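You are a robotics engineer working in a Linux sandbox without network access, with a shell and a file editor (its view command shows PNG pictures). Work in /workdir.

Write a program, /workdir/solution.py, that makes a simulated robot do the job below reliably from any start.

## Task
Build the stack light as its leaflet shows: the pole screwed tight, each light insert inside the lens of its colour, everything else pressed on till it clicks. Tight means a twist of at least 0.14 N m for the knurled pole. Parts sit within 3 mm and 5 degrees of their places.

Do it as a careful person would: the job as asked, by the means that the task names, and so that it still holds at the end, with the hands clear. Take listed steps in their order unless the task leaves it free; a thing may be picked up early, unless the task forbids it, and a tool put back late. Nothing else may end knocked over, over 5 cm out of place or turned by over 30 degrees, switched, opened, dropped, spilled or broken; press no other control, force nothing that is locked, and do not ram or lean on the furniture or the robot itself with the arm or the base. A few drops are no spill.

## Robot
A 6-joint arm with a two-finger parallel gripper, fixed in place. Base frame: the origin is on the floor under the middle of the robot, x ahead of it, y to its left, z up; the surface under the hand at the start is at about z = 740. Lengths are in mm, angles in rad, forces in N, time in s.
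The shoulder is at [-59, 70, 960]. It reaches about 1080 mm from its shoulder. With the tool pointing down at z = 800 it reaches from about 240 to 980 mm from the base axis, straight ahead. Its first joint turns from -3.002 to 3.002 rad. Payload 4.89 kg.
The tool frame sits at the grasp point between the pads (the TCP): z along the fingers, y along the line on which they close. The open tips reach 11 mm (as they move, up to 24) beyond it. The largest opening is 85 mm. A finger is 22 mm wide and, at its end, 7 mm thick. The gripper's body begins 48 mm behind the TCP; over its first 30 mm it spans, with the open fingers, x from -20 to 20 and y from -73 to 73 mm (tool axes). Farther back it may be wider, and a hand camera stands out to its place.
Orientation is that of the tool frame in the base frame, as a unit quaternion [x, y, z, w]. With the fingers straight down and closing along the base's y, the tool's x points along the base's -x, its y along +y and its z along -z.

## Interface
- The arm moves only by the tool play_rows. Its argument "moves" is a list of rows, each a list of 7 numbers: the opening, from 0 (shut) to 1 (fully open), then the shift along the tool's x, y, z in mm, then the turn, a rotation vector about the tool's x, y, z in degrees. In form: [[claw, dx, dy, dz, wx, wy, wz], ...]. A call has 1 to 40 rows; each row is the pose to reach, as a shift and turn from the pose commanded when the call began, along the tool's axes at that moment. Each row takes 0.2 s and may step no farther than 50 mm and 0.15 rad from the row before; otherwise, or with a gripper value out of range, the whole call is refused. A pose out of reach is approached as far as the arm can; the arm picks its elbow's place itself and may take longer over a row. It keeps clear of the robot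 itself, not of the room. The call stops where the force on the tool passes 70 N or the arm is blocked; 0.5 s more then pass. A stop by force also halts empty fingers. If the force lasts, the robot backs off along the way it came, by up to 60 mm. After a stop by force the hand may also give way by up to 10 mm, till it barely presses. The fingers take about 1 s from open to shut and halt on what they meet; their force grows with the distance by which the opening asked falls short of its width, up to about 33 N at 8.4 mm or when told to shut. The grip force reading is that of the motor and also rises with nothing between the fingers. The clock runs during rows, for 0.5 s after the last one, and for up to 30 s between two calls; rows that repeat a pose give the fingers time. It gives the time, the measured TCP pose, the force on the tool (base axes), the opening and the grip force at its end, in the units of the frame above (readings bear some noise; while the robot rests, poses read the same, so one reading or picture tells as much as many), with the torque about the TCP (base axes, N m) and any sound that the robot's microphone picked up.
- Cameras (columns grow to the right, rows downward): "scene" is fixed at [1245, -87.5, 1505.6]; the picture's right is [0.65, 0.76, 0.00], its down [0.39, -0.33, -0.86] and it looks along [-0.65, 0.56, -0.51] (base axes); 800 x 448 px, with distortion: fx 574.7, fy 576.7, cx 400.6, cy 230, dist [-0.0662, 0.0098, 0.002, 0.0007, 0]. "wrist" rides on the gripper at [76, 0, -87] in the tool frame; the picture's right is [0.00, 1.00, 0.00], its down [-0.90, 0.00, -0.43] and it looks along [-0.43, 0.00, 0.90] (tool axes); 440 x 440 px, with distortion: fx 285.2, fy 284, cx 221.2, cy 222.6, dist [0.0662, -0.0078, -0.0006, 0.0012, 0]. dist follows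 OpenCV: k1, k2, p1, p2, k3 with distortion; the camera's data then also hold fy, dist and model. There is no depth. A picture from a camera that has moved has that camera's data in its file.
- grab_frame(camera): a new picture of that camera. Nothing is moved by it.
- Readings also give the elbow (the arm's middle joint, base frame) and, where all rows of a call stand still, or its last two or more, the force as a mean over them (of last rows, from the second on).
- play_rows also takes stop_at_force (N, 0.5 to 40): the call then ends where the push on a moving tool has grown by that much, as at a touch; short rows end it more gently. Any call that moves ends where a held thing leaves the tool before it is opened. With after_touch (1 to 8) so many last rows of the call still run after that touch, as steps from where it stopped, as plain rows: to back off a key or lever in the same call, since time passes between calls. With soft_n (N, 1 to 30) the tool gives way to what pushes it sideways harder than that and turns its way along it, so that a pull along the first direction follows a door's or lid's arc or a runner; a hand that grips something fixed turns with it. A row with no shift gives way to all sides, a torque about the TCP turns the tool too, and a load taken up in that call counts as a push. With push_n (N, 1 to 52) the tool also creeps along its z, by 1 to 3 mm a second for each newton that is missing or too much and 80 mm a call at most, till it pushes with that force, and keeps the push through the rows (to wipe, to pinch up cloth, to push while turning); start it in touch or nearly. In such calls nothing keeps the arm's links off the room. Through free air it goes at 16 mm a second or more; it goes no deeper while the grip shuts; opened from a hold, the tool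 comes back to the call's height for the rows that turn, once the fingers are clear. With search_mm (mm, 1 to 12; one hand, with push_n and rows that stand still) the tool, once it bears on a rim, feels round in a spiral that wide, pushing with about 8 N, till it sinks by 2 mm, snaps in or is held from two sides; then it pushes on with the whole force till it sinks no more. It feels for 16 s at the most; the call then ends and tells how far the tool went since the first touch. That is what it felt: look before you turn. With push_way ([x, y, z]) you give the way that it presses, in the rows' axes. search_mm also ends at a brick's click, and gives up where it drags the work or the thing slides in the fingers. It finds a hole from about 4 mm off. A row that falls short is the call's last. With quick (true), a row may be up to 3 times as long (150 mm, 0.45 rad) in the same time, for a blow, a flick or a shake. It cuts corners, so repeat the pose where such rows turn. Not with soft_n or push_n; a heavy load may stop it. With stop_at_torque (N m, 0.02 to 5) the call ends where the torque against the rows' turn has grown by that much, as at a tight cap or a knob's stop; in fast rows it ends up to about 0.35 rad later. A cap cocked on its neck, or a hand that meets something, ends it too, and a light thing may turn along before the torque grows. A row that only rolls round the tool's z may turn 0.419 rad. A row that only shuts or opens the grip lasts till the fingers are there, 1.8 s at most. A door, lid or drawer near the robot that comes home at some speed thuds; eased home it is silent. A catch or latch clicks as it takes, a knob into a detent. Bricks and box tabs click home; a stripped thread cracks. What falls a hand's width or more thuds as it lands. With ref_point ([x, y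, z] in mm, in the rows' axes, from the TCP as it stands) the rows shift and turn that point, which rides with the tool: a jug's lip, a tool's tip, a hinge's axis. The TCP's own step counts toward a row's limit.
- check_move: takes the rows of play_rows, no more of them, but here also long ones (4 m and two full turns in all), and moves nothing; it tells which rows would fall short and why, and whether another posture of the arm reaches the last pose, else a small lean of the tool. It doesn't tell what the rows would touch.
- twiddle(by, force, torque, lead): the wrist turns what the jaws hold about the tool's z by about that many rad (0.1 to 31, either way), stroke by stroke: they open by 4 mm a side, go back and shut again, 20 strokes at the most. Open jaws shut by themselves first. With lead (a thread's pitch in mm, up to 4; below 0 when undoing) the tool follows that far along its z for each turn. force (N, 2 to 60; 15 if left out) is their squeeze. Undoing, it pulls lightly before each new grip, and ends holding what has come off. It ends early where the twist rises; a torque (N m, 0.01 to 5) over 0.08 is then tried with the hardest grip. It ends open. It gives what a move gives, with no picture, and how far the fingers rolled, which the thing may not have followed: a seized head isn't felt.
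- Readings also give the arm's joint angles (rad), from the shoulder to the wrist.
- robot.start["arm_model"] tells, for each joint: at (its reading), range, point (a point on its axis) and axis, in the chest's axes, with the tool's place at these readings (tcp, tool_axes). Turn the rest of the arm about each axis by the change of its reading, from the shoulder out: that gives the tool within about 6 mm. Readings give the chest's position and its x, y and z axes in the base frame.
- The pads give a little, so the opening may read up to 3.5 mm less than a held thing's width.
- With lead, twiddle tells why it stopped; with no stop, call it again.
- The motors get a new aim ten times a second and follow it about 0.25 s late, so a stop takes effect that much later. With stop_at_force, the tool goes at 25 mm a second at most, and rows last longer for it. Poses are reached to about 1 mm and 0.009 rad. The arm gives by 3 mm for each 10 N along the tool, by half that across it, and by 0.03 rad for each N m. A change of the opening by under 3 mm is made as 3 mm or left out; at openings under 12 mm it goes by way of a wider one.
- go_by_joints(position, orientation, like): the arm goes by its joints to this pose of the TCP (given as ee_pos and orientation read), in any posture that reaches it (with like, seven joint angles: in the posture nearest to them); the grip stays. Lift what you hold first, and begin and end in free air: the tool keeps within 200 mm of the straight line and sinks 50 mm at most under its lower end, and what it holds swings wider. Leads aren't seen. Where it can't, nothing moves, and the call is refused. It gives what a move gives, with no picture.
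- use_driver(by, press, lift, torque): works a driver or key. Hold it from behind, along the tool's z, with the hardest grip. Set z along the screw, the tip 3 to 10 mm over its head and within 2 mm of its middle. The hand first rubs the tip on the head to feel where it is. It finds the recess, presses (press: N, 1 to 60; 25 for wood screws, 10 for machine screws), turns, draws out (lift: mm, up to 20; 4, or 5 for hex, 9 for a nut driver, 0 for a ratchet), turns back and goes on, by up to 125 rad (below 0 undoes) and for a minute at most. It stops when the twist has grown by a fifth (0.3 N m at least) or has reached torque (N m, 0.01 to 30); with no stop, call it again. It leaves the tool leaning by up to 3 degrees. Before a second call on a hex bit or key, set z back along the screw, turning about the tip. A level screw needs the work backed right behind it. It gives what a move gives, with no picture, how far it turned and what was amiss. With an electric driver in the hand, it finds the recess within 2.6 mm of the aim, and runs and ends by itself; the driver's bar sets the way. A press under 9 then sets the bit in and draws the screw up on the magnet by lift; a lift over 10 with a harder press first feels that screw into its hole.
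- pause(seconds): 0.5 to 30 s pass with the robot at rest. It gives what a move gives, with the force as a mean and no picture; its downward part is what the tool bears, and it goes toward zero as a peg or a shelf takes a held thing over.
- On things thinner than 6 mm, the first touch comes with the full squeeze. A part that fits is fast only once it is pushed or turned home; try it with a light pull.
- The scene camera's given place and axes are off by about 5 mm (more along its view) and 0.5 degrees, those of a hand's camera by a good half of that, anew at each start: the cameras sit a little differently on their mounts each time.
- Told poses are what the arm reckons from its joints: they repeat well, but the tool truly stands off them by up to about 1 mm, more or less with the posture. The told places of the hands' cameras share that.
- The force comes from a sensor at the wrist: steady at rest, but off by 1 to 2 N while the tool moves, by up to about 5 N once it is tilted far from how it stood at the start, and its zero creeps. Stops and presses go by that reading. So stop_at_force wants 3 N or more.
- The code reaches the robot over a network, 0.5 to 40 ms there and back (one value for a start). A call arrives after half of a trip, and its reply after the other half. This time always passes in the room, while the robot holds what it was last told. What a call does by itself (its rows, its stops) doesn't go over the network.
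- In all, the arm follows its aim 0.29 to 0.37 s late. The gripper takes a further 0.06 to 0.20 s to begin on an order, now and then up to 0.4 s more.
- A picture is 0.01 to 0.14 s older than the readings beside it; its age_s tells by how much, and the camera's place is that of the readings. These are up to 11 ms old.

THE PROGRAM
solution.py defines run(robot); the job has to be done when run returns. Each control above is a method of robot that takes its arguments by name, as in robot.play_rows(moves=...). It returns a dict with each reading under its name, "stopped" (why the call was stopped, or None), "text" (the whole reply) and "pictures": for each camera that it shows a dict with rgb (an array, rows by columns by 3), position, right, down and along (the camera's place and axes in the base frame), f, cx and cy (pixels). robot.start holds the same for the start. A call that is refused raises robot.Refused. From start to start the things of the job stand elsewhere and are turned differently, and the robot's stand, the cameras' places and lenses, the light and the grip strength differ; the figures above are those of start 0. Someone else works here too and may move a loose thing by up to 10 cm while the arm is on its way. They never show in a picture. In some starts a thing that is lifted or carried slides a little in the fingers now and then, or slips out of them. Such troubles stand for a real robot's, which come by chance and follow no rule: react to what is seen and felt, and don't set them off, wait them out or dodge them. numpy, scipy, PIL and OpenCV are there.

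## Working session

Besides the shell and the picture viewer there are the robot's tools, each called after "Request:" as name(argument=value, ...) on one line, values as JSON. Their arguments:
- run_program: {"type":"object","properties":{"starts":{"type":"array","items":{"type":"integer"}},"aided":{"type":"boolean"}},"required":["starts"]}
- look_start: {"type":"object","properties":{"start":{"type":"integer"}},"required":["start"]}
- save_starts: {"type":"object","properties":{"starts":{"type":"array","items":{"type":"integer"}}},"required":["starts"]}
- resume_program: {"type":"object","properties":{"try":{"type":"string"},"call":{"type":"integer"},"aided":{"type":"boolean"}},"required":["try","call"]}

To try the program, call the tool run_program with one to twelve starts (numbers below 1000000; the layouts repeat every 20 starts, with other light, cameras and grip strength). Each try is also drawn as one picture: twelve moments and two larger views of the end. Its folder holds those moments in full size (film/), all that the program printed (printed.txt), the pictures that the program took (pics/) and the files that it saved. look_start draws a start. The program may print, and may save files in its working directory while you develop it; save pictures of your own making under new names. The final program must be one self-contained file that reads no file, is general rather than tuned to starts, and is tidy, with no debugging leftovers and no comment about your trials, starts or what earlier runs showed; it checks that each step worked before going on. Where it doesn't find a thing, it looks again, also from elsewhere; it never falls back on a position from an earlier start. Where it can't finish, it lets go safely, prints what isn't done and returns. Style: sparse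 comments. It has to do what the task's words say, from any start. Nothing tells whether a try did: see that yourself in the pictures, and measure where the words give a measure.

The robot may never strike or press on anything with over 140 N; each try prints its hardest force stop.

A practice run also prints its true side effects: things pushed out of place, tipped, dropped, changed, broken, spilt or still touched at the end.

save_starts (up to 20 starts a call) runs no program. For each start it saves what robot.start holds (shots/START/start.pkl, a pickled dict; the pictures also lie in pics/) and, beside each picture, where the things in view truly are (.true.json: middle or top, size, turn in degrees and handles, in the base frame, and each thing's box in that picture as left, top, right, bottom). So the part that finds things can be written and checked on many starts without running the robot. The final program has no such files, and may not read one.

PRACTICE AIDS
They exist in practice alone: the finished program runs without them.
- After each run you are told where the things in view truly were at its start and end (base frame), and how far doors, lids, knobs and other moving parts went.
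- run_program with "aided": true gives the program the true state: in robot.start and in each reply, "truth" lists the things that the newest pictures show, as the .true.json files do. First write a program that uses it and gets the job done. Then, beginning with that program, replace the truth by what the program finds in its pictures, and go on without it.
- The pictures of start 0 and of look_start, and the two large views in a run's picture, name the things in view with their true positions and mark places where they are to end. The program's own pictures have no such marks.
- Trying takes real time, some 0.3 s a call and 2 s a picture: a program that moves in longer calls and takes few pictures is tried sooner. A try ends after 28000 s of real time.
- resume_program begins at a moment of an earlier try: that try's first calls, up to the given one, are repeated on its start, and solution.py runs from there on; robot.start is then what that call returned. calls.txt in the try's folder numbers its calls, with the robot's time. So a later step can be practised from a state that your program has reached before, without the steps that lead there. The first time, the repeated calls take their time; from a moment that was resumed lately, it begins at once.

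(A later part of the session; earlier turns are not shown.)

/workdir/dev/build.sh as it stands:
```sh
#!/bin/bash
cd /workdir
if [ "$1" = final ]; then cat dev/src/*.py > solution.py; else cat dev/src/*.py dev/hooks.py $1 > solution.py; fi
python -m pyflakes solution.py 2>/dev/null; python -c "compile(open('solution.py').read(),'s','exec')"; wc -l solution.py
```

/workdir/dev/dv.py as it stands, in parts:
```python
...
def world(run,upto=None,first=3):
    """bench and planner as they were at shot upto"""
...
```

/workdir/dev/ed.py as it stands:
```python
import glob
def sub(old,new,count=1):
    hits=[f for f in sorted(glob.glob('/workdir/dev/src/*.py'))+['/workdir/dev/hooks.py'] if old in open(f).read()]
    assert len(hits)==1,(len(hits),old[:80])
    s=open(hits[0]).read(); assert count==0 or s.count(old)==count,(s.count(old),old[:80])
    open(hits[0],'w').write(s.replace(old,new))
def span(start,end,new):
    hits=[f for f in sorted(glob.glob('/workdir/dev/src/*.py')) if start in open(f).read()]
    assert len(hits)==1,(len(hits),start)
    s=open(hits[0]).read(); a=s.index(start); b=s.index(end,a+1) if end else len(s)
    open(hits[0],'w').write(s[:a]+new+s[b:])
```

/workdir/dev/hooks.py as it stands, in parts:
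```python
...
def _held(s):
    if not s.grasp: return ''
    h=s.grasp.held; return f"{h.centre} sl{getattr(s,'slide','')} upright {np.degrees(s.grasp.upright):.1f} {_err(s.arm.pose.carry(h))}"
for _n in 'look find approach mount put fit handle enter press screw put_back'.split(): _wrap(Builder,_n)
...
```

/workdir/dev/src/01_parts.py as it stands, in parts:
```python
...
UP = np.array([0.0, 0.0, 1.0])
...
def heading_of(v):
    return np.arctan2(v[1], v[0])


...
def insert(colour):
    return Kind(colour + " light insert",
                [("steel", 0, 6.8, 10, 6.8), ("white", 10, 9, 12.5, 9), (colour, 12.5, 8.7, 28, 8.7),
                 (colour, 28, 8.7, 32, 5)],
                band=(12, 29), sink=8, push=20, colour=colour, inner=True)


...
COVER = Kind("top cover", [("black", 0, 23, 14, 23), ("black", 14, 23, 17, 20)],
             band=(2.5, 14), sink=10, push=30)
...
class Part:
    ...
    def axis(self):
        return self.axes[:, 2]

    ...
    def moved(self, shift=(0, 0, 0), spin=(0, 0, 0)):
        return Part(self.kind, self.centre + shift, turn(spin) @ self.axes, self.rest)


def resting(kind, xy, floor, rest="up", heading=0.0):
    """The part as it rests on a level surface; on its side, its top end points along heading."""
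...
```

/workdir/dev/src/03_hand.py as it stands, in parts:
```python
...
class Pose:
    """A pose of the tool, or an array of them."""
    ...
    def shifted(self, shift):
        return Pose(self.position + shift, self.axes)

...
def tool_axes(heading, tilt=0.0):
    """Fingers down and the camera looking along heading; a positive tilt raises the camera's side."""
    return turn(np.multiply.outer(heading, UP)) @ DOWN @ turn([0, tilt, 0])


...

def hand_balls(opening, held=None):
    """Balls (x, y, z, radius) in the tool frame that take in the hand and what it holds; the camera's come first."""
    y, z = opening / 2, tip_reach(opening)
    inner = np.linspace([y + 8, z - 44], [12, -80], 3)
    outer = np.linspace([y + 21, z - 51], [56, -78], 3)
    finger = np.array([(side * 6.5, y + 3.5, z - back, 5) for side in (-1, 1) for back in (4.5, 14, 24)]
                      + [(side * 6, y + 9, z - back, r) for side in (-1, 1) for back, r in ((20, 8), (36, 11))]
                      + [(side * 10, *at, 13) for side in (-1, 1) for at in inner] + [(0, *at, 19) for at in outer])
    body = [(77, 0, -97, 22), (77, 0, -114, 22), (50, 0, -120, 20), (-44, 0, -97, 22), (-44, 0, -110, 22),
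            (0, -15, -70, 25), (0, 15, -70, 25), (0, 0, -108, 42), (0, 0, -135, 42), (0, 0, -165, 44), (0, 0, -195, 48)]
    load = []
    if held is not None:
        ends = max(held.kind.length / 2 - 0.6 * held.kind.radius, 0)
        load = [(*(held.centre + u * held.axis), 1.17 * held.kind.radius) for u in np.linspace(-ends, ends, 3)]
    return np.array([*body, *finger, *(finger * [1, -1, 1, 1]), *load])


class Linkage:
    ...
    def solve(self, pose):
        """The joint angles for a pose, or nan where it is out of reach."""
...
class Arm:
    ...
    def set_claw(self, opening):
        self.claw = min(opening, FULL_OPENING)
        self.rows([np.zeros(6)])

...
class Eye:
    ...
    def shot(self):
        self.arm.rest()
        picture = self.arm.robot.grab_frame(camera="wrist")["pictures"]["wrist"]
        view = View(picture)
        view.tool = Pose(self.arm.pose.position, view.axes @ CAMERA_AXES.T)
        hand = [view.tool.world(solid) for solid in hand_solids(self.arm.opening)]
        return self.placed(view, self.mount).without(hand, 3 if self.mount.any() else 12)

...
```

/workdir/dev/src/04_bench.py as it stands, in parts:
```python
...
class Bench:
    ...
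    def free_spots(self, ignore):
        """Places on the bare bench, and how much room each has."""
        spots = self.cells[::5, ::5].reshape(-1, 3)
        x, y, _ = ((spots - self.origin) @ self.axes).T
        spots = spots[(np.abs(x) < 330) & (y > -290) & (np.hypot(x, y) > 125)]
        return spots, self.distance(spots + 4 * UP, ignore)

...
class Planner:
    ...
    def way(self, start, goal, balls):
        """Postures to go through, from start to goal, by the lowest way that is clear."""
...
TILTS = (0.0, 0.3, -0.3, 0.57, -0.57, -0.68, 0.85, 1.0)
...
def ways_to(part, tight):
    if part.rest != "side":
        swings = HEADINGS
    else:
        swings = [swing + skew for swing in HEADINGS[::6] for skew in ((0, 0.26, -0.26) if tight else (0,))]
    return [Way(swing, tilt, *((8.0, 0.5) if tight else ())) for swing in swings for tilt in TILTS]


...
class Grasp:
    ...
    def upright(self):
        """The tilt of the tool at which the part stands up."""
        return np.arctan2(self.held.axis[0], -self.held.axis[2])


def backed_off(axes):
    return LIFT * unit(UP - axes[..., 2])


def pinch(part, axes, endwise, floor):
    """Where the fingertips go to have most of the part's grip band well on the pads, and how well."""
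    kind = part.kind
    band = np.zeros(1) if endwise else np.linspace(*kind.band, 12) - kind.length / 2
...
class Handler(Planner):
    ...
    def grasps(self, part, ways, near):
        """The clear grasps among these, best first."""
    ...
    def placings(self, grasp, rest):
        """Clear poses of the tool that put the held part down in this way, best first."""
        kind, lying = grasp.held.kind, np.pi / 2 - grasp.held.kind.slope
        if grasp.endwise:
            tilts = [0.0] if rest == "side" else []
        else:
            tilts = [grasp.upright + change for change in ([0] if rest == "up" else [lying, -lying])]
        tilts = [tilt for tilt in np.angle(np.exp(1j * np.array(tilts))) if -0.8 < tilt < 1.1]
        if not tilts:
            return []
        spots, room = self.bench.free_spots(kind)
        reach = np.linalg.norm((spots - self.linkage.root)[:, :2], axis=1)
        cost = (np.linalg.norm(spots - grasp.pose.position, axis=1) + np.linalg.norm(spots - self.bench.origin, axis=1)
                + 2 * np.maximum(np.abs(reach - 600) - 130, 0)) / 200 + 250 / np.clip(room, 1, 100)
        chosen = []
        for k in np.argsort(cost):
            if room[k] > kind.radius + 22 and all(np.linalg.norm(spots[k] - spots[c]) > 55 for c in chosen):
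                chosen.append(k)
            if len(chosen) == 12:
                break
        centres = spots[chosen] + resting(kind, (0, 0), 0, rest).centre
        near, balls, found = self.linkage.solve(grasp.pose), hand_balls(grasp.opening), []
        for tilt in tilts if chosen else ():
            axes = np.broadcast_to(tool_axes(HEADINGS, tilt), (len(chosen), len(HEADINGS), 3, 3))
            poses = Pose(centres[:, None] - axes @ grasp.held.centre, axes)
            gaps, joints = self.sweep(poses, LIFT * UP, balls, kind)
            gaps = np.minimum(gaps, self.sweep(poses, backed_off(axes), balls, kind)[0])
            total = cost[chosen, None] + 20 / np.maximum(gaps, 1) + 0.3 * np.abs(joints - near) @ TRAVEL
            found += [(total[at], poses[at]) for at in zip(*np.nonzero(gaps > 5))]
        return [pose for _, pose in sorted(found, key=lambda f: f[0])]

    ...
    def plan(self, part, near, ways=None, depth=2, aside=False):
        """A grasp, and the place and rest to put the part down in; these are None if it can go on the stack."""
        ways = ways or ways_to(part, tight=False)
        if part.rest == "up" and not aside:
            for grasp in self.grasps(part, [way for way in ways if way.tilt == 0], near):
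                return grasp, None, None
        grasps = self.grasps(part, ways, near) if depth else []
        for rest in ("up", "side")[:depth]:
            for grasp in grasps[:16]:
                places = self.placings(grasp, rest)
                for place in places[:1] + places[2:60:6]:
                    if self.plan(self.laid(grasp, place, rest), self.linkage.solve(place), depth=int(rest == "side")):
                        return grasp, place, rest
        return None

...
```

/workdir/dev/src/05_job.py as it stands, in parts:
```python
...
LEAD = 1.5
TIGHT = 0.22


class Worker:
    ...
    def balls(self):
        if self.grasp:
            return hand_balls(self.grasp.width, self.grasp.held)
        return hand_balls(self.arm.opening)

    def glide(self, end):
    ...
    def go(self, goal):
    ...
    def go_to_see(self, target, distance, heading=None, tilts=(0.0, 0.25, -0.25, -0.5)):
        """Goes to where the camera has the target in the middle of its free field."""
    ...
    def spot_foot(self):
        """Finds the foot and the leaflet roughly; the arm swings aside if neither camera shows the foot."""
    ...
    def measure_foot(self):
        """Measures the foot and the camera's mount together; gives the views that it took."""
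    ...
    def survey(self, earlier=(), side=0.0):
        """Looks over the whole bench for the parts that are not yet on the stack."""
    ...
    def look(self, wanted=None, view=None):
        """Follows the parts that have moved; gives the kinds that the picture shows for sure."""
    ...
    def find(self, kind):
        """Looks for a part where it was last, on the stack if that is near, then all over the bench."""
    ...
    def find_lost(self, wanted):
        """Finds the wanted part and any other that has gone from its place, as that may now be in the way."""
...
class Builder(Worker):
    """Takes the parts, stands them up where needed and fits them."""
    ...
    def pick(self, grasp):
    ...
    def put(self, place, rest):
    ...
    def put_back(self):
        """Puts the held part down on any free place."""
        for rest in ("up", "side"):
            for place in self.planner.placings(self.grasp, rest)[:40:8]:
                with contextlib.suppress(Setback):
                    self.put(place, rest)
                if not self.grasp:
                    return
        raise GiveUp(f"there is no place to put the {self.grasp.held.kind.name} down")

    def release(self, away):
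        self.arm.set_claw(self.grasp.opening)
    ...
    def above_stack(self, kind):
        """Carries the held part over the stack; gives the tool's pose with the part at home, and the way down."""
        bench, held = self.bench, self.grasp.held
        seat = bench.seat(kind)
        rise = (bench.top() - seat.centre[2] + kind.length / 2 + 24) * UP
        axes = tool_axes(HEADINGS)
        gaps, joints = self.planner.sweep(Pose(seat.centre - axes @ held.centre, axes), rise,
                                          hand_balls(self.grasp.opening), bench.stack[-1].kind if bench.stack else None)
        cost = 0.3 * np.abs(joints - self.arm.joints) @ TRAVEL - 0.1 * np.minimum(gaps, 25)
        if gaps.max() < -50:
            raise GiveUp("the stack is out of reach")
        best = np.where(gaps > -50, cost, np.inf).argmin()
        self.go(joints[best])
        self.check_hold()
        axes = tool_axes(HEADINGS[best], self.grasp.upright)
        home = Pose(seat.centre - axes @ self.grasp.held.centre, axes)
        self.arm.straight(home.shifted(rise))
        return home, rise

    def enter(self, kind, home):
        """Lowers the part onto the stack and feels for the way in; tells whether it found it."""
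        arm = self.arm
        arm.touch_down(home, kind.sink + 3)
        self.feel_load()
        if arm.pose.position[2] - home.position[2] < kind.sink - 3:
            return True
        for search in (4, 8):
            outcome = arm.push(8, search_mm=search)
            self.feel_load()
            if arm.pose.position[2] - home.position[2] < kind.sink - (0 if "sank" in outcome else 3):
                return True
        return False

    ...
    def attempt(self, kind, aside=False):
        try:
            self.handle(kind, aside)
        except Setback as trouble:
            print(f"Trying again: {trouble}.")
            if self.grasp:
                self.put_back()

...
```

```bash
cd /workdir; python - <<'E'
import sys; sys.path.insert(0,'dev')
from ed import *
sub('''        if self.grasp:
            return hand_balls(self.grasp.width, self.grasp.held)
        return hand_balls(self.arm.opening)
''','''        if not self.grasp:
            return hand_balls(self.arm.opening)
        held = self.grasp.held
        return hand_balls(self.grasp.width, held, held.moved(-SAG * UP @ self.arm.pose.axes))
''')
sub('TIGHT = 0.22\n','TIGHT = 0.22\nSAG = 20.0                  # room that is left under a carried part, in case it slides\n')
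sub('def hand_balls(opening, held=None):','def hand_balls(opening, *held):')
sub('''    if held is not None:
        ends = max(held.kind.length / 2 - 0.6 * held.kind.radius, 0)
        load = [(*(held.centre + u * held.axis), 1.17 * held.kind.radius) for u in np.linspace(-ends, ends, 3)]
''','''    for part in held:
        ends = max(part.kind.length / 2 - 0.6 * part.kind.radius, 0)
        load += [(*(part.centre + u * part.axis), 1.17 * part.kind.radius) for u in np.linspace(-ends, ends, 3)]
''')
sub('kind.length / 2 + 24) * UP','kind.length / 2 + SAG + 14) * UP')
sub('''kind.sink - (0 if "sank" in outcome else 3):''','''kind.sink - (1.5 if "sank" in outcome else 3):''')
sub('''    h=s.grasp.held; return f"{h.centre} sl{getattr(s,'slide','')} upright''','''    h=s.grasp.held; return f"{h.centre} upright''')
E
cat > dev/x_flip.py <<'E'

def _to(b,kind,rest):
    """pick the part and put it down as rest"""
    for _ in range(4):
        try:
            b.find(kind); part=b.bench.loose[kind]
            got=None
            for g in b.planner.grasps(part,ways_to(part,False),b.arm.joints)[:40]:
                if g.endwise: continue
                g2=g
                if rest=='down': g2=replace(g,held=g.held.moved(spin=[0,np.pi,0]))
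                pl=b.planner.placings(g2,'up' if rest=='down' else rest)
                if pl: got=g,pl[0]; break
            if not got: print('no way',kind.name,rest); return False
            g,place=got
            b.arm.set_claw(g.opening); b.go(b.linkage.solve(g.pose.shifted(backed_off(g.pose.axes))))
            b.look(kind); gs=b.planner.grasps(b.bench.loose[kind],[g.way],b.arm.joints); g=gs[0] if gs else g
            b.pick(g); b.put(place,rest); return True
        except Setback as e:
            print('setback',e)
            if b.grasp: b.put_back()
def _run(robot):
    b=Builder(robot); b.spot_foot(); b.survey(b.measure_foot())
    for kind in _KINDS:
        if b.bench.loose[kind].rest=='up': _to(b,kind,'side')
        if not _to(b,kind,'down'): continue
        place=b.bench.loose[kind].centre
        ahead=heading_of(b.bench.axes[:,1])
        for dist,h in ((380,ahead),(340,ahead+1.3),(260,ahead-1.3),(200,ahead+.5)):
            if b.go_to_see(place,dist,h): b.bench.loose.pop(kind,None); b.look(kind)
        if kind is COVER: b.bench.loose[kind]=resting(kind,place,740,'down'); b.go(b.linkage.solve(Pose(np.r_[place[:2],840],tool_axes(ahead)))); b.eye.shot()
        if _BACK:
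            for _ in range(6):
                b.find_lost(kind)
                if b.bench.loose[kind].rest=='up': break
                b.attempt(kind,aside=True)
            b.find(kind); print(kind.name,b.bench.loose[kind].rest)
_KINDS=[COVER]; _BACK=False
E
dev/build.sh dev/x_flip.py
```

```text
1699 solution.py
```

Request:
run_program(starts=[30,31,32,33,34,35], aided=true)

```text
start 30: the program ran to its end; ended at 72 s after 42 calls; force stops 0; side effects: none; picture: runs/017_start30/film.png
truly, at the start (base frame, mm): knurled pole middle [456.0, 578.0, 754.0], turned 164.0 degrees; black terminal base middle [209.0, 664.0, 761.0], turned 145.0 degrees; green light insert middle [197.0, 775.0, 749.0], turned 170.0 degrees; green lens middle [262.0, 754.0, 766.0], turned 68.0 degrees; orange light insert middle [406.0, 497.0, 749.0], turned 143.0 degrees; orange lens middle [436.0, 824.0, 766.0], turned 174.0 degrees; red light insert middle [494.0, 749.0, 749.0], turned 5.0 degrees; red lens middle [448.0, 692.0, 766.0], turned 151.0 degrees; black top cover middle [64.0, 709.0, 748.0], turned 164.0 degrees
truly, at the end (base frame, mm): knurled pole middle [456.0, 578.0, 754.0], turned 164.0 degrees; black terminal base middle [209.0, 664.0, 761.0], turned 145.0 degrees; green light insert middle [197.0, 775.0, 749.0], turned 170.0 degrees; green lens middle [262.0, 754.0, 766.0], turned 68.0 degrees; orange light insert middle [406.0, 497.0, 749.0], turned 143.0 degrees; orange lens middle [436.0, 824.0, 766.0], turned 174.0 degrees; red light insert middle [494.0, 749.0, 749.0], turned 5.0 degrees; red lens middle [448.0, 692.0, 766.0], turned 151.0 degrees; black top cover middle [64.0, 709.0, 748.0], turned 164.0 degrees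; black thumb nut middle [-38.0, 645.0, 747.0], turned -90.0 degrees; red suction cup middle [-90.0, 725.0, 755.0], turned -90.0 degrees; brass cup holder middle [-100.0, 670.0, 763.0], turned -90.0 degrees; brass cup holder middle [-100.0, 615.0, 763.0], turned -90.0 degrees; red suction cup middle [-155.0, 725.0, 755.0], turned -90.0 degrees; brass cup holder middle [-160.0, 670.0, 763.0], turned -90.0 degrees; brass cup holder middle [-160.0, 615.0, 763.0], turned -90.0 degrees
no way top cover side
no way top cover down
calls 42 shots 15 time 72.4 cpu 22

start 31: the program ran to its end; ended at 69 s after 43 calls; force stops 0; side effects: none; picture: runs/017_start31/film.png
truly, at the start (base frame, mm): knurled pole middle [722.0, -628.0, 754.0], turned -77.0 degrees; black terminal base middle [563.0, -114.0, 761.0], turned 165.0 degrees; green light insert middle [359.0, -71.0, 749.0], turned 19.0 degrees; green lens middle [559.0, -416.0, 766.0], turned -131.0 degrees; orange light insert middle [675.0, -338.0, 749.0], turned -60.0 degrees; orange lens middle [708.0, -132.0, 766.0], turned 17.0 degrees; red light insert middle [649.0, -164.0, 749.0], turned -82.0 degrees; red lens middle [659.0, -540.0, 766.0], turned 60.0 degrees; black top cover middle [605.0, -37.0, 748.0], turned 18.0 degrees
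truly, at the end (base frame, mm): knurled pole middle [722.0, -628.0, 754.0], turned -77.0 degrees; black terminal base middle [563.0, -114.0, 761.0], turned 165.0 degrees; green light insert middle [359.0, -71.0, 749.0], turned 19.0 degrees; green lens middle [559.0, -416.0, 766.0], turned -131.0 degrees; orange light insert middle [675.0, -338.0, 749.0], turned -60.0 degrees; orange lens middle [708.0, -132.0, 766.0], turned 17.0 degrees; red light insert middle [649.0, -164.0, 749.0], turned -82.0 degrees; red lens middle [659.0, -540.0, 766.0], turned 60.0 degrees; black top cover middle [605.0, -37.0, 748.0], turned 18.0 degrees; black thumb nut middle [545.0, 38.0, 747.0], turned 180.0 degrees; red suction cup middle [625.0, 90.0, 755.0], turned 180.0 degrees; brass cup holder middle [570.0, 100.0, 763.0], turned -180.0 degrees; brass cup holder middle [515.0, 100.0, 763.0], turned -180.0 degrees; red suction cup middle [625.0, 155.0, 755.0], turned 180.0 degrees; brass cup holder middle [570.0, 160.0, 763.0], turned -180.0 degrees; brass cup holder middle [515.0, 160.0, 763.0], turned -180.0 degrees
no way top cover side
no way top cover down
calls 43 shots 15 time 68.5 cpu 20

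start 32: the program ran to its end; ended at 69 s after 43 calls; force stops 0; side effects: none; picture: runs/017_start32/film.png
truly, at the start (base frame, mm): knurled pole middle [380.0, 538.0, 754.0], turned 16.0 degrees; black terminal base middle [388.0, 694.0, 761.0], turned 157.0 degrees; green light insert middle [217.0, 884.0, 749.0], turned 140.0 degrees; green lens middle [605.0, 633.0, 766.0], turned -91.0 degrees; orange light insert middle [592.0, 550.0, 749.0], turned -146.0 degrees; orange lens middle [212.0, 673.0, 766.0], turned 110.0 degrees; red light insert middle [345.0, 619.0, 749.0], turned -111.0 degrees; red lens middle [587.0, 725.0, 766.0], turned -91.0 degrees; black top cover middle [303.0, 500.0, 748.0], turned -100.0 degrees; brass cup holder middle [50.0, 615.0, 763.0], turned -90.0 degrees; brass cup holder middle [-10.0, 615.0, 763.0], turned -90.0 degrees; brass cup holder middle [50.0, 670.0, 763.0], turned -90.0 degrees; black thumb nut middle [112.0, 645.0, 747.0], turned -90.0 degrees; brass cup holder middle [-10.0, 670.0, 763.0], turned -90.0 degrees; red suction cup middle [60.0, 725.0, 755.0], turned -90.0 degrees; red suction cup middle [-5.0, 725.0, 755.0], turned -90.0 degrees
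truly, at the end (base frame, mm): knurled pole middle [380.0, 538.0, 754.0], turned 16.0 degrees; black terminal base middle [388.0, 694.0, 761.0], turned 157.0 degrees; green light insert middle [217.0, 884.0, 749.0], turned 140.0 degrees; green lens middle [605.0, 633.0, 766.0], turned -91.0 degrees; orange light insert middle [592.0, 550.0, 749.0], turned -146.0 degrees; orange lens middle [212.0, 673.0, 766.0], turned 110.0 degrees; red light insert middle [345.0, 619.0, 749.0], turned -111.0 degrees; red lens middle [587.0, 725.0, 766.0], turned -91.0 degrees; black top cover middle [303.0, 500.0, 748.0], turned -100.0 degrees; black thumb nut middle [112.0, 645.0, 747.0], turned -90.0 degrees; brass cup holder middle [50.0, 615.0, 763.0], turned -90.0 degrees; brass cup holder middle [50.0, 670.0, 763.0], turned -90.0 degrees; brass cup holder middle [-10.0, 615.0, 763.0], turned -90.0 degrees; red suction cup middle [60.0, 725.0, 755.0], turned -90.0 degrees; brass cup holder middle [-10.0, 670.0, 763.0], turned -90.0 degrees
no way top cover side
no way top cover down
calls 43 shots 15 time 69.2 cpu 19

start 33: the program ran to its end; ended at 70 s after 43 calls; force stops 0; side effects: none; picture: runs/017_start33/film.png
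truly, at the start (base frame, mm): knurled pole middle [401.0, 824.0, 754.0], turned -93.0 degrees; black terminal base middle [171.0, 789.0, 761.0], turned -125.0 degrees; green light insert middle [258.0, 739.0, 749.0], turned 160.0 degrees; green lens middle [480.0, 647.0, 766.0], turned -145.0 degrees; orange light insert middle [501.0, 828.0, 749.0], turned 12.0 degrees; orange lens middle [62.0, 921.0, 766.0], turned 143.0 degrees; red light insert middle [137.0, 546.0, 749.0], turned -76.0 degrees; red lens middle [653.0, 751.0, 766.0], turned 29.0 degrees; black top cover middle [303.0, 608.0, 748.0], turned -91.0 degrees
truly, at the end (base frame, mm): knurled pole middle [401.0, 824.0, 754.0], turned -93.0 degrees; black terminal base middle [171.0, 789.0, 761.0], turned -125.0 degrees; green light insert middle [258.0, 739.0, 749.0], turned 160.0 degrees; green lens middle [480.0, 647.0, 766.0], turned -145.0 degrees; orange light insert middle [501.0, 828.0, 749.0], turned 12.0 degrees; orange lens middle [62.0, 921.0, 766.0], turned 143.0 degrees; red light insert middle [137.0, 546.0, 749.0], turned -76.0 degrees; red lens middle [653.0, 751.0, 766.0], turned 29.0 degrees; black top cover middle [303.0, 608.0, 748.0], turned -91.0 degrees; black thumb nut middle [12.0, 695.0, 747.0], turned -90.0 degrees; brass cup holder middle [-50.0, 665.0, 763.0], turned -90.0 degrees
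no way top cover side
no way top cover down
calls 43 shots 15 time 70.1 cpu 21

start 34: the program ran to its end; ended at 69 s after 42 calls; force stops 0; side effects: none; picture: runs/017_start34/film.png
truly, at the start (base frame, mm): knurled pole middle [223.0, 596.0, 754.0], turned 79.0 degrees; black terminal base middle [354.0, 761.0, 761.0], turned -87.0 degrees; green light insert middle [283.0, 822.0, 749.0], turned -148.0 degrees; green lens middle [506.0, 733.0, 766.0], turned -175.0 degrees; orange light insert middle [376.0, 576.0, 749.0], turned 129.0 degrees; orange lens middle [39.0, 733.0, 766.0], turned 40.0 degrees; red light insert middle [85.0, 662.0, 749.0], turned -26.0 degrees; red lens middle [621.0, 691.0, 766.0], turned 30.0 degrees; black top cover middle [191.0, 715.0, 748.0], turned -147.0 degrees; brass cup holder middle [-100.0, 615.0, 763.0], turned -90.0 degrees; black thumb nut middle [-38.0, 645.0, 747.0], turned -90.0 degrees; brass cup holder middle [-100.0, 670.0, 763.0], turned -90.0 degrees; brass cup holder middle [-160.0, 615.0, 763.0], turned -90.0 degrees; red suction cup middle [-90.0, 725.0, 755.0], turned -90.0 degrees; brass cup holder middle [-160.0, 670.0, 763.0], turned -90.0 degrees; red suction cup middle [-155.0, 725.0, 755.0], turned -90.0 degrees
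truly, at the end (base frame, mm): knurled pole middle [223.0, 596.0, 754.0], turned 79.0 degrees; black terminal base middle [354.0, 761.0, 761.0], turned -87.0 degrees; green light insert middle [283.0, 822.0, 749.0], turned -148.0 degrees; green lens middle [506.0, 733.0, 766.0], turned -175.0 degrees; orange light insert middle [376.0, 576.0, 749.0], turned 129.0 degrees; orange lens middle [39.0, 733.0, 766.0], turned 40.0 degrees; red light insert middle [85.0, 662.0, 749.0], turned -26.0 degrees; red lens middle [621.0, 691.0, 766.0], turned 30.0 degrees; black top cover middle [191.0, 715.0, 748.0], turned -147.0 degrees; black thumb nut middle [-38.0, 645.0, 747.0], turned -90.0 degrees; stack light leaflet middle [320.0, 984.0, 873.0], turned 0.0 degrees; red suction cup middle [-90.0, 725.0, 755.0], turned -90.0 degrees; brass cup holder middle [-100.0, 670.0, 763.0], turned -90.0 degrees; brass cup holder middle [-100.0, 615.0, 763.0], turned -90.0 degrees; red suction cup middle [-155.0, 725.0, 755.0], turned -90.0 degrees; brass cup holder middle [-160.0, 670.0, 763.0], turned -90.0 degrees
no way top cover side
no way top cover down
calls 42 shots 15 time 68.5 cpu 20

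start 35: the program ran to its end; ended at 73 s after 43 calls; force stops 0; side effects: none; picture: runs/017_start35/film.png
truly, at the start (base frame, mm): knurled pole middle [442.0, 526.0, 754.0], turned -150.0 degrees; black terminal base middle [37.0, 499.0, 761.0], turned 155.0 degrees; green light insert middle [347.0, 447.0, 749.0], turned 146.0 degrees; green lens middle [413.0, 625.0, 766.0], turned 119.0 degrees; orange light insert middle [167.0, 499.0, 749.0], turned -42.0 degrees; orange lens middle [117.0, 580.0, 766.0], turned -9.0 degrees; red light insert middle [232.0, 664.0, 749.0], turned 107.0 degrees; red lens middle [549.0, 711.0, 766.0], turned -100.0 degrees; black top cover middle [50.0, 696.0, 748.0], turned -37.0 degrees
truly, at the end (base frame, mm): knurled pole middle [442.0, 526.0, 754.0], turned -150.0 degrees; black terminal base middle [37.0, 499.0, 761.0], turned 155.0 degrees; green light insert middle [347.0, 447.0, 749.0], turned 146.0 degrees; green lens middle [413.0, 625.0, 766.0], turned 119.0 degrees; orange light insert middle [167.0, 499.0, 749.0], turned -42.0 degrees; orange lens middle [117.0, 580.0, 766.0], turned -9.0 degrees; red light insert middle [232.0, 664.0, 749.0], turned 107.0 degrees; black top cover middle [50.0, 696.0, 748.0], turned -37.0 degrees; black thumb nut middle [-88.0, 545.0, 747.0], turned -90.0 degrees; red suction cup middle [-140.0, 625.0, 755.0], turned -90.0 degrees; stack light leaflet middle [270.0, 884.0, 873.0], turned 0.0 degrees; brass cup holder middle [-150.0, 570.0, 763.0], turned -90.0 degrees; brass cup holder middle [-150.0, 515.0, 763.0], turned -90.0 degrees; red suction cup middle [-205.0, 625.0, 755.0], turned -90.0 degrees; brass cup holder middle [-210.0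, 570.0, 763.0], turned -90.0 degrees
no way top cover side
no way top cover down
calls 43 shots 15 time 72.9 cpu 21
```

```bash
cd /workdir; cat > /tmp/a.py <<'E'
import sys; sys.path.insert(0,'/workdir/dev')
from dv import *
B,H,last=world('/workdir/runs/017_start33')
near=np.array([1.0,0.17,1.68,1.85,1.57,1.0])
p=B.loose[COVER]; print(p.centre,p.rest)
for rest in ('up','down','side'):
    q=resting(COVER,p.centre,B.floor,rest,0.5); B.loose[COVER]=q
    G=H.grasps(q,ways_to(q,False),near)
    print(rest,len(G),[(round(g.way.tilt,2),g.endwise,round(g.cost,1)) for g in G[:50]])
    for t in TILTS:
        gs=[g for g in G if g.way.tilt==t and not g.endwise]
        if gs: print('  ',t,len(gs),gs[0].held.centre,'up',gs[0].upright,[len(H.placings(gs[0],r)) for r in ('up','side')],pinch(q,gs[0].pose.axes,False,B.floor))
    t=time.time(); pl=H.plan(q,near); print('  plan',pl and (pl[0].way,pl[2]),time.time()-t)
E
python /tmp/a.py
```

```text
[303.69 607.76 748.5 ] up
up 162 [(0.0, False, np.float64(-0.0)), (0.0, False, np.float64(-0.0)), (0.0, False, np.float64(-0.0)), (0.0, False, np.float64(0.0)), (0.0, False, np.float64(0.0)), (0.0, False, np.float64(0.1)), (0.0, False, np.float64(0.1)), (0.0, False, np.float64(0.1)), (0.0, False, np.float64(0.1)), (0.0, False, np.float64(0.1)), (0.0, False, np.float64(0.2)), (0.0, False, np.float64(0.2)), (0.0, False, np.float64(0.2)), (0.0, False, np.float64(0.2)), (0.0, False, np.float64(0.2)), (0.0, False, np.float64(0.3)), (0.0, False, np.float64(0.3)), (0.0, False, np.float64(0.3)), (0.0, False, np.float64(0.4)), (0.0, False, np.float64(0.4)), (0.0, False, np.float64(0.5)), (0.0, False, np.float64(0.5)), (0.3, False, np.float64(0.5)), (0.3, False, np.float64(0.5)), (0.0, False, np.float64(0.5)), (0.3, False, np.float64(0.6)), (0.3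, False, np.float64(0.6)), (0.3, False, np.float64(0.6)), (0.3, False, np.float64(0.6)), (0.3, False, np.float64(0.6)), (0.3, False, np.float64(0.7)), (0.3, False, np.float64(0.7)), (0.3, False, np.float64(0.7)), (0.3, False, np.float64(0.8)), (0.3, False, np.float64(0.8)), (0.3, False, np.float64(0.8)), (0.3, False, np.float64(0.8)), (0.3, False, np.float64(0.8)), (0.3, False, np.float64(0.8)), (0.3, False, np.float64(0.9)), (0.3, False, np.float64(0.9)), (0.57, False, np.float64(0.9)), (0.3, False, np.float64(0.9)), (0.57, False, np.float64(1.0)), (0.3, False, np.float64(1.0)), (0.57, False, np.float64(1.0)), (0.3, False, np.float64(1.1)), (0.57, False, np.float64(1.1)), (0.3, False, np.float64(1.1)), (0.3, False, np.float64(1.1))]
   0.0 23 [-0.    0.   16.02] up 0.0 [275, 0] (array([303.69, 607.76, 742.75]), np.float64(4.610212121212115))
   0.3 23 [-4.93  0.   17.53] up 0.3 [276, 0] (array([297.94, 609.3 , 745.91]), np.float64(3.7740280781264546))
   -0.3 23 [ 4.93  0.   17.53] up -0.3 [267, 0] (array([309.65, 607.76, 745.91]), np.float64(3.7740280781264475))
   0.57 23 [-6.87  0.   17.56] up 0.5699999999999998 [276, 0] (array([295.92, 609.84, 748.66]), np.float64(3.565491225954024))
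   -0.57 22 [ 6.87  0.   17.56] up -0.5699999999999998 [239, 119] (array([311.47, 605.68, 748.66]), np.float64(3.5654912259540303))
   -0.68 21 [ 6.84  0.   17.58] up -0.68 [223, 158] (array([311.38, 605.7 , 749.54]), np.float64(3.732643324865224))
   0.85 17 [-6.81  0.   17.61] up 0.8499999999999999 [182, 212] (array([297.09, 611.57, 750.87]), np.float64(3.7864991756249937))
   1.0 10 [-6.79  0.   17.64] up 1.0 [125, 232] (array([297.5 , 611.33, 751.98]), np.float64(3.5666894121394734))
  plan (Way(swing=np.float64(0.0), tilt=0.0, play=14.0, margin=3.0), None) 0.1534423828125
down 161 [(0.0, False, np.float64(-0.1)), (0.0, False, np.float64(-0.1)), (0.0, False, np.float64(-0.1)), (0.0, False, np.float64(-0.1)), (0.0, False, np.float64(-0.1)), (0.0, False, np.float64(-0.0)), (0.0, False, np.float64(-0.0)), (0.0, False, np.float64(0.0)), (0.0, False, np.float64(0.0)), (0.0, False, np.float64(0.1)), (0.0, False, np.float64(0.1)), (0.0, False, np.float64(0.1)), (0.0, False, np.float64(0.1)), (0.0, False, np.float64(0.1)), (0.0, False, np.float64(0.1)), (0.0, False, np.float64(0.2)), (0.0, False, np.float64(0.2)), (0.0, False, np.float64(0.3)), (0.0, False, np.float64(0.3)), (0.0, False, np.float64(0.3)), (0.0, False, np.float64(0.4)), (0.0, False, np.float64(0.4)), (0.3, False, np.float64(0.4)), (0.3, False, np.float64(0.4)), (0.0, False, np.float64(0.4)), (0.3, False, np.float64(0.5)), (0.3, False, np.float64(0.5)), (0.3, False, np.float64(0.5)), (0.3, False, np.float64(0.5)), (0.3, False, np.float64(0.5)), (0.3, False, np.float64(0.6)), (0.3, False, np.float64(0.6)), (0.3, False, np.float64(0.6)), (0.3, False, np.float64(0.7)), (0.3, False, np.float64(0.7)), (0.3, False, np.float64(0.7)), (0.3, False, np.float64(0.7)), (0.3, False, np.float64(0.7)), (0.3, False, np.float64(0.7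)), (0.3, False, np.float64(0.8)), (0.3, False, np.float64(0.8)), (0.57, False, np.float64(0.8)), (0.3, False, np.float64(0.8)), (0.57, False, np.float64(0.9)), (0.3, False, np.float64(0.9)), (0.57, False, np.float64(1.0)), (0.3, False, np.float64(1.0)), (0.57, False, np.float64(1.0)), (0.3, False, np.float64(1.0)), (0.3, False, np.float64(1.0))]
   0.0 23 [-0.    0.   15.52] up -3.141592653589793 [0, 0] (array([303.69, 607.76, 742.25]), np.float64(5.168818181818177))
   0.3 23 [-5.07  0.   17.01] up -2.8415926535897933 [0, 0] (array([297.65, 609.38, 745.45]), np.float64(4.334223439447645))
   -0.3 23 [ 5.07  0.   17.01] up 2.8415926535897933 [0, 0] (array([309.95, 607.76, 745.45]), np.float64(4.334223439447647))
   0.57 23 [-6.13  0.   17.48] up -2.5715926535897933 [0, 0] (array([296.47, 609.7 , 748.2 ]), np.float64(4.115932337968169))
   -0.57 22 [ 6.13  0.   17.48] up 2.5715926535897933 [0, 119] (array([310.92, 605.82, 748.2 ]), np.float64(4.11593233796816))
   -0.68 21 [ 6.16  0.   17.47] up 2.4615926535897934 [0, 158] (array([310.93, 605.82, 749.02]), np.float64(4.189468450105416))
   0.85 17 [-6.19  0.   17.44] up -2.2915926535897935 [0, 212] (array([297.34, 611.43, 750.29]), np.float64(4.318601413449446))
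   1.0 9 [-6.21  0.   17.41] up -2.141592653589793 [0, 232] (array([297.61, 611.27, 751.37]), np.float64(4.171804529547337))
  plan None 1.124100923538208
side 29 [(0.0, np.False_, np.float64(-0.0)), (0.0, np.False_, np.float64(0.4)), (0.3, np.False_, np.float64(0.5)), (0.3, np.False_, np.float64(0.6)), (0.57, np.False_, np.float64(0.8)), (-0.3, np.False_, np.float64(0.9)), (-0.57, np.False_, np.float64(1.2)), (0.57, np.False_, np.float64(1.3)), (-0.68, np.False_, np.float64(1.4)), (0.0, np.True_, np.float64(1.4)), (0.0, np.True_, np.float64(1.6)), (-0.3, np.False_, np.float64(1.9)), (0.3, np.True_, np.float64(1.9)), (0.85, np.False_, np.float64(1.9)), (0.3, np.True_, np.float64(2.0)), (0.57, np.True_, np.float64(2.4)), (0.57, np.True_, np.float64(2.5)), (-0.57, np.False_, np.float64(2.6)), (-0.3, np.True_, np.float64(2.7)), (0.85, np.True_, np.float64(2.9)), (-0.3, np.True_, np.float64(2.9)), (-0.68, np.False_, np.float64(3.0)), (-0.57, np.True_, np.float64(3.3)), (0.85, np.True_, np.float64(3.3)), (1.0, np.True_, np.float64(3.3)), (-0.57, np.True_, np.float64(3.4)), (-0.68, np.True_, np.float64(3.6)), (-0.68, np.True_, np.float64(3.6)), (1.0, np.True_, np.float64(3.9))]
   0.0 2 [ 6.75  0.   14.77] up -1.5707963267948963 [0, 276] (array([309.62, 611.  , 756.  ]), np.float64(3.750409090909088))
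   0.3 2 [-0.76 -0.    3.85] up 1.8707963267948964 [0, 276] (array([308.98, 610.65, 746.1 ]), np.float64(6.547295281257999))
   -0.3 2 [0.76 0.   3.85] up -1.8707963267948964 [0, 267] (array([308.98, 610.65, 746.1 ]), np.float64(6.547295281257999))
   0.57 2 [ 0.21  0.   11.91] up 2.1407963267948964 [0, 276] (array([308.21, 610.23, 754.58]), np.float64(6.839844898802826))
   -0.57 2 [-0.21 -0.   11.91] up -2.1407963267948964 [0, 242] (array([308.21, 610.23, 754.58]), np.float64(6.839844898802826))
   -0.68 2 [-0.19  0.   11.43] up -2.2507963267948963 [0, 226] (array([309.27, 610.81, 754.84]), np.float64(6.900492811197028))
   0.85 1 [ 7.84 -0.   18.58] up -0.7207963267948965 [217, 183] (array([306.13, 609.09, 755.01]), np.float64(2.9893538933733916))
  plan (Way(swing=np.float64(0.0), tilt=0.85, play=14.0, margin=3.0), 'up') 0.4167633056640625
```

```bash
cd /workdir; python - <<'E'
import sys; sys.path.insert(0,'dev')
from ed import *
sub('''        return np.arctan2(self.held.axis[0], -self.held.axis[2])
''','''        return np.arctan2(self.held.axis[0], -self.held.axis[2])

    def tilts_for(self, rest):
        """The tilts of the tool at which the part can be put down standing ("up") or lying ("side")."""
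        lying = np.pi / 2 - self.held.kind.slope
        if self.endwise:
            return [0.0] if rest == "side" else []
        tilts = self.upright + np.array([0] if rest == "up" else [lying, -lying])
        return [tilt for tilt in np.angle(np.exp(1j * tilts)) if -0.8 < tilt < 1.1]
''')
span('''        kind, lying = grasp.held.kind, np.pi / 2 - grasp.held.kind.slope
''','''        spots, room = self.bench.free_spots(kind)''','''        kind = grasp.held.kind
''')
sub('for tilt in tilts if chosen else ():','for tilt in grasp.tilts_for(rest) if chosen else ():')
sub('for grasp in grasps[:16]:','for grasp in [grasp for grasp in grasps if grasp.tilts_for(rest)][:12]:')
E
sed -i 's/b.arm.joints)\[:40\]:/b.arm.joints):/; s/_KINDS=\[COVER\]; _BACK=False/_KINDS=[COVER]; _BACK=True/' dev/x_flip.py
python /tmp/a.py | grep plan; dev/build.sh dev/x_flip.py
```

```text
  plan (Way(swing=np.float64(0.0), tilt=0.0, play=14.0, margin=3.0), None) 0.14949703216552734
  plan (Way(swing=np.float64(5.759586531581287), tilt=0.85, play=14.0, margin=3.0), 'side') 1.7549116611480713
  plan (Way(swing=np.float64(0.0), tilt=0.85, play=14.0, margin=3.0), 'up') 0.42125868797302246
1700 solution.py
```

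Request:
run_program(starts=[30,31,33], aided=true)

```text
start 30: the program ran to its end; ended at 266 s after 138 calls; force stops 0; side effects: none; picture: runs/018_start30/film.png
truly, at the start (base frame, mm): knurled pole middle [456.0, 578.0, 754.0], turned 164.0 degrees; black terminal base middle [209.0, 664.0, 761.0], turned 145.0 degrees; green light insert middle [197.0, 775.0, 749.0], turned 170.0 degrees; green lens middle [262.0, 754.0, 766.0], turned 68.0 degrees; orange light insert middle [406.0, 497.0, 749.0], turned 143.0 degrees; orange lens middle [436.0, 824.0, 766.0], turned 174.0 degrees; red light insert middle [494.0, 749.0, 749.0], turned 5.0 degrees; red lens middle [448.0, 692.0, 766.0], turned 151.0 degrees; black top cover middle [64.0, 709.0, 748.0], turned 164.0 degrees
truly, at the end (base frame, mm): knurled pole middle [456.0, 578.0, 754.0], turned 164.0 degrees; black terminal base middle [209.0, 664.0, 761.0], turned 145.0 degrees; green light insert middle [197.0, 775.0, 749.0], turned 170.0 degrees; green lens middle [262.0, 754.0, 766.0], turned 68.0 degrees; orange light insert middle [406.0, 497.0, 749.0], turned 143.0 degrees; orange lens middle [436.0, 824.0, 766.0], turned 174.0 degrees; red light insert middle [494.0, 749.0, 749.0], turned 5.0 degrees; red lens middle [448.0, 692.0, 766.0], turned 151.0 degrees; black top cover middle [101.0, 716.0, 748.0], turned -53.0 degrees; black thumb nut middle [-38.0, 645.0, 747.0], turned -90.0 degrees; red suction cup middle [-90.0, 725.0, 755.0], turned -90.0 degrees; brass cup holder middle [-100.0, 670.0, 763.0], turned -90.0 degrees; brass cup holder middle [-100.0, 615.0, 763.0], turned -90.0 degrees; red suction cup middle [-155.0, 725.0, 755.0], turned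 -90.0 degrees; stack light leaflet middle [318.0, 976.0, 873.0], turned 1.0 degrees; brass cup holder middle [-160.0, 670.0, 763.0], turned -90.0 degrees
top cover up
calls 138 shots 29 time 265.7 cpu 36

start 31: the program ran to its end; ended at 98 s after 59 calls; force stops 0; side effects: none; picture: runs/018_start31/film.png
truly, at the start (base frame, mm): knurled pole middle [722.0, -628.0, 754.0], turned -77.0 degrees; black terminal base middle [563.0, -114.0, 761.0], turned 165.0 degrees; green light insert middle [359.0, -71.0, 749.0], turned 19.0 degrees; green lens middle [559.0, -416.0, 766.0], turned -131.0 degrees; orange light insert middle [675.0, -338.0, 749.0], turned -60.0 degrees; orange lens middle [708.0, -132.0, 766.0], turned 17.0 degrees; red light insert middle [649.0, -164.0, 749.0], turned -82.0 degrees; red lens middle [659.0, -540.0, 766.0], turned 60.0 degrees; black top cover middle [605.0, -37.0, 748.0], turned 18.0 degrees
truly, at the end (base frame, mm): knurled pole middle [722.0, -628.0, 754.0], turned -77.0 degrees; black terminal base middle [563.0, -114.0, 761.0], turned 165.0 degrees; green light insert middle [359.0, -71.0, 749.0], turned 19.0 degrees; green lens middle [559.0, -416.0, 766.0], turned -131.0 degrees; orange light insert middle [675.0, -338.0, 749.0], turned -60.0 degrees; orange lens middle [708.0, -132.0, 766.0], turned 17.0 degrees; red light insert middle [649.0, -164.0, 749.0], turned -82.0 degrees; red lens middle [659.0, -540.0, 766.0], turned 60.0 degrees; black top cover middle [612.0, 11.0, 745.0], turned 151.0 degrees; red suction cup middle [625.0, 90.0, 755.0], turned 180.0 degrees; brass cup holder middle [570.0, 100.0, 763.0], turned -180.0 degrees; black thumb nut middle [545.0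, 38.0, 747.0], turned 180.0 degrees; red suction cup middle [625.0, 155.0, 755.0], turned 180.0 degrees; brass cup holder middle [515.0, 100.0, 763.0], turned -180.0 degrees; brass cup holder middle [570.0, 160.0, 763.0], turned -180.0 degrees; brass cup holder middle [515.0, 160.0, 763.0], turned -180.0 degrees
no way top cover down
calls 59 shots 17 time 98.2 cpu 20

start 33: the program ran to its end; ended at 211 s after 117 calls; force stops 0; side effects: none; picture: runs/018_start33/film.png
truly, at the start (base frame, mm): knurled pole middle [401.0, 824.0, 754.0], turned -93.0 degrees; black terminal base middle [171.0, 789.0, 761.0], turned -125.0 degrees; green light insert middle [258.0, 739.0, 749.0], turned 160.0 degrees; green lens middle [480.0, 647.0, 766.0], turned -145.0 degrees; orange light insert middle [501.0, 828.0, 749.0], turned 12.0 degrees; orange lens middle [62.0, 921.0, 766.0], turned 143.0 degrees; red light insert middle [137.0, 546.0, 749.0], turned -76.0 degrees; red lens middle [653.0, 751.0, 766.0], turned 29.0 degrees; black top cover middle [303.0, 608.0, 748.0], turned -91.0 degrees
truly, at the end (base frame, mm): knurled pole middle [401.0, 824.0, 754.0], turned -93.0 degrees; black terminal base middle [171.0, 789.0, 761.0], turned -125.0 degrees; green light insert middle [258.0, 739.0, 749.0], turned 160.0 degrees; green lens middle [480.0, 647.0, 766.0], turned -145.0 degrees; orange light insert middle [501.0, 828.0, 749.0], turned 12.0 degrees; orange lens middle [62.0, 921.0, 766.0], turned 143.0 degrees; red light insert middle [137.0, 546.0, 749.0], turned -76.0 degrees; red lens middle [653.0, 751.0, 766.0], turned 29.0 degrees; black top cover middle [331.0, 585.0, 748.0], turned -112.0 degrees; black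 thumb nut middle [12.0, 695.0, 747.0], turned -90.0 degrees
top cover up
calls 117 shots 28 time 211.3 cpu 33
```

```bash
cd /workdir; for d in runs/018_start3[013]; do echo == $d; grep -E "^(pick|put|handle)|= (look|pick|check_hold)|raised|thud" $d/log.txt | sed -E 's/= look .*(<top cover[^>]*>).*/look \1/; s/^  = look .*/look -/' | cut -c1-150; done
```

```text
== runs/018_start30
  look <top cover up [ 63.8 709.2 748.5] h0 err [-0.2  0.2  0.5] tilt 0>
  look <top cover up [ 64.4 709.  748.5] h0 err [0.4 0.  0.5] tilt 0>
pick G(P[ 72.9 711.3 765.2] h15 t0.85 w46 c0.7)
  = pick  [-7.2  0.  17.6] upright 48.9 err [-0.5 -0.1  0. ] tilt 0 [0.0s]
put P[ 65.6 723.8 771.7] h-30 t-0.72 side
  = check_hold V [-7.2  0.  17.6] upright 48.9 err [-0.   0.6 -0.5] tilt 88 [0.2s]
look -
  look <top cover side [ 76.8 708.8 763. ] h153 err [-0.2 -0.2  0. ] tilt 90>
  look <top cover side [ 77.  708.7 763. ] h149 err [ 0.  -0.3  0. ] tilt 90>
pick G(P[ 82.7 705.3 772.9] h-211 t-0.57 w46 c1.2)
  = pick  [-0.6  0.  11.9] upright -122.7 err [ 0.8 -0.5 -0.4] tilt 90 [0.0s]
put P[ 90.1 715.4 755.1] h-180 t1.00 down
  = check_hold V [-0.6  0.  11.9] upright -122.7 err [-0.1  0.1  1.2] tilt 179 [0.2s]
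look -
  look <top cover up [ 99.1 716.5 748.5] h0 err [0.1 1.5 0.5] tilt 180>
  look <top cover up [ 99.  715.8 748.5] h0 err [0.  0.8 0.5] tilt 180>
  look <top cover up [100.2 715.7 748.5] h0 err [1.2 0.7 0.5] tilt 180>
  look <top cover up [ 99.  716.1 748.5] h0 err [0.  1.1 0.5] tilt 180>
handle top cover True
  look <top cover down [ 99.3 715.5 748.5] h0 err [0.3 0.5 0.5] tilt 180>
pick G(P[ 90.3 715.5 764.7] h-180 t0.85 w46 c0.6)
  = pick  [-6.8  0.  17.3] upright -131.4 err [-0.2 -0.4  0.4] tilt 180 [0.0s]
put P[ 66.1 723.5 772. ] h-30 t-0.72 side
  = check_hold V [-6.8  0.  17.3] upright -131.4 err [ 0.1  0.4 -0.2] tilt 90 [0.2s]
look -
handle top cover True
  look <top cover side [ 79.7 715.5 763. ] h-31 err [-0.3  0.5  0. ] tilt 90>
pick G(P[ 93.9 706.9 774.5] h-211 t-0.57 w46 c2.0)
  = pick  [-7.3  0.  19. ] upright 57.1 err [-0.   0.7  0.8] tilt 90 [0.0s]
put P[ 88.6 715.4 765.1] h-180 t1.00 up
  = check_hold V [-7.3  0.  19. ] upright 57.1 err [-0.1  0.3 -0.4] tilt 1 [0.1s]
look -
  look <top cover up [100.5 715.7 748.5] h0 err [-0.5 -0.3  0.5] tilt 0>
== runs/018_start31
  look <top cover up [603.7 -36.  748.5] h0 err [-1.3  1.   0.5] tilt 0>
  look <top cover up [604.2 -35.7 748.5] h0 err [-0.8  1.3  0.5] tilt 0>
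pick G(P[611.8 -31.3 765.2] h30 t0.85 w46 c0.7)
  = pick  [-6.5  0.  18. ] upright 48.8 err [0.6 0.9 0.4] tilt 0 [0.0s]
put P[625.6  -4.4 771.7] h-60 t-0.72 side
  = check_hold V [-6.5  0.  18. ] upright 48.8 err [-0.9  0.2 -0.2] tilt 90 [0.2s]
look -
  look <top cover up [610.1  11.8 748.5] h0 err [-1.9  0.8  3.5] tilt 180>
== runs/018_start33
  look <top cover up [303.4 607.8 748.5] h0 err [ 0.4 -0.2  0.5] tilt 0>
  look <top cover up [302.7 608.2 748.5] h0 err [-0.3  0.2  0.5] tilt 0>
pick G(P[294.3 610.5 765.2] h-195 t0.85 w46 c0.7)
  = pick  [-6.9  0.  17.9] upright 48.7 err [-0.6 -0.1  0.1] tilt 0 [0.0s]
put P[294.5 588.9 771.7] h-15 t-0.72 side
  = check_hold V [-6.9  0.  17.9] upright 48.7 err [ 0.5 -0.5 -0. ] tilt 90 [0.1s]
look -
  look <top cover side [312.  582.1 763. ] h169 err [ 1.  -0.9 -0. ] tilt 90>
  look <top cover side [310.8 581.7 763. ] h165 err [-0.2 -1.3 -0. ] tilt 90>
pick G(P[318.5 579.6 769.8] h-15 t0.85 w46 c0.0)
  = pick  [ 0.4  0.  10.3] upright 138.8 err [-0.4 -0.1  0.5] tilt 90 [0.0s]
put P[337.2 582.9 756.5] h-195 t-0.72 down
  = check_hold V [ 0.4  0.  10.3] upright 138.8 err [-0.  -0.3 -0.7] tilt 180 [0.2s]
look -
  look <top cover up [332.6 583.  748.5] h0 err [ 0.6 -2.   3.5] tilt 180>
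  look <top cover up [333.  584.1 748.5] h0 err [ 1.  -0.9  3.5] tilt 180>
  look <top cover up [332.6 584.5 748.5] h0 err [ 0.6 -0.5  3.5] tilt 180>
  look <top cover up [333.  584.5 748.5] h0 err [ 1.  -0.5  3.5] tilt 180>
handle top cover True
  look <top cover up [331.9 584.7 748.5] h0 err [-0.1 -0.3  3.5] tilt 180>
  look <top cover up [332.8 584.7 748.5] h0 err [ 0.8 -0.3  3.5] tilt 180>
pick G(P[332.8 584.7 764.5] h-210 t0.00 w46 c-0.3)
  = pick  [ 0.5  0.  15.9] upright -0.1 err [ 0.1 -0.1 -2.4] tilt 176 [0.0s]
put P[330.7 584.6 764.5] h-210 t0.00 up
  = check_hold V [ 0.5  0.  15.9] upright -0.1 err [ 0.1 -0.5 -1.8] tilt 176 [0.2s]
look -
  look <top cover up [331.5 584.  748.5] h0 err [ 0.5 -1.   0.5] tilt 180>
```

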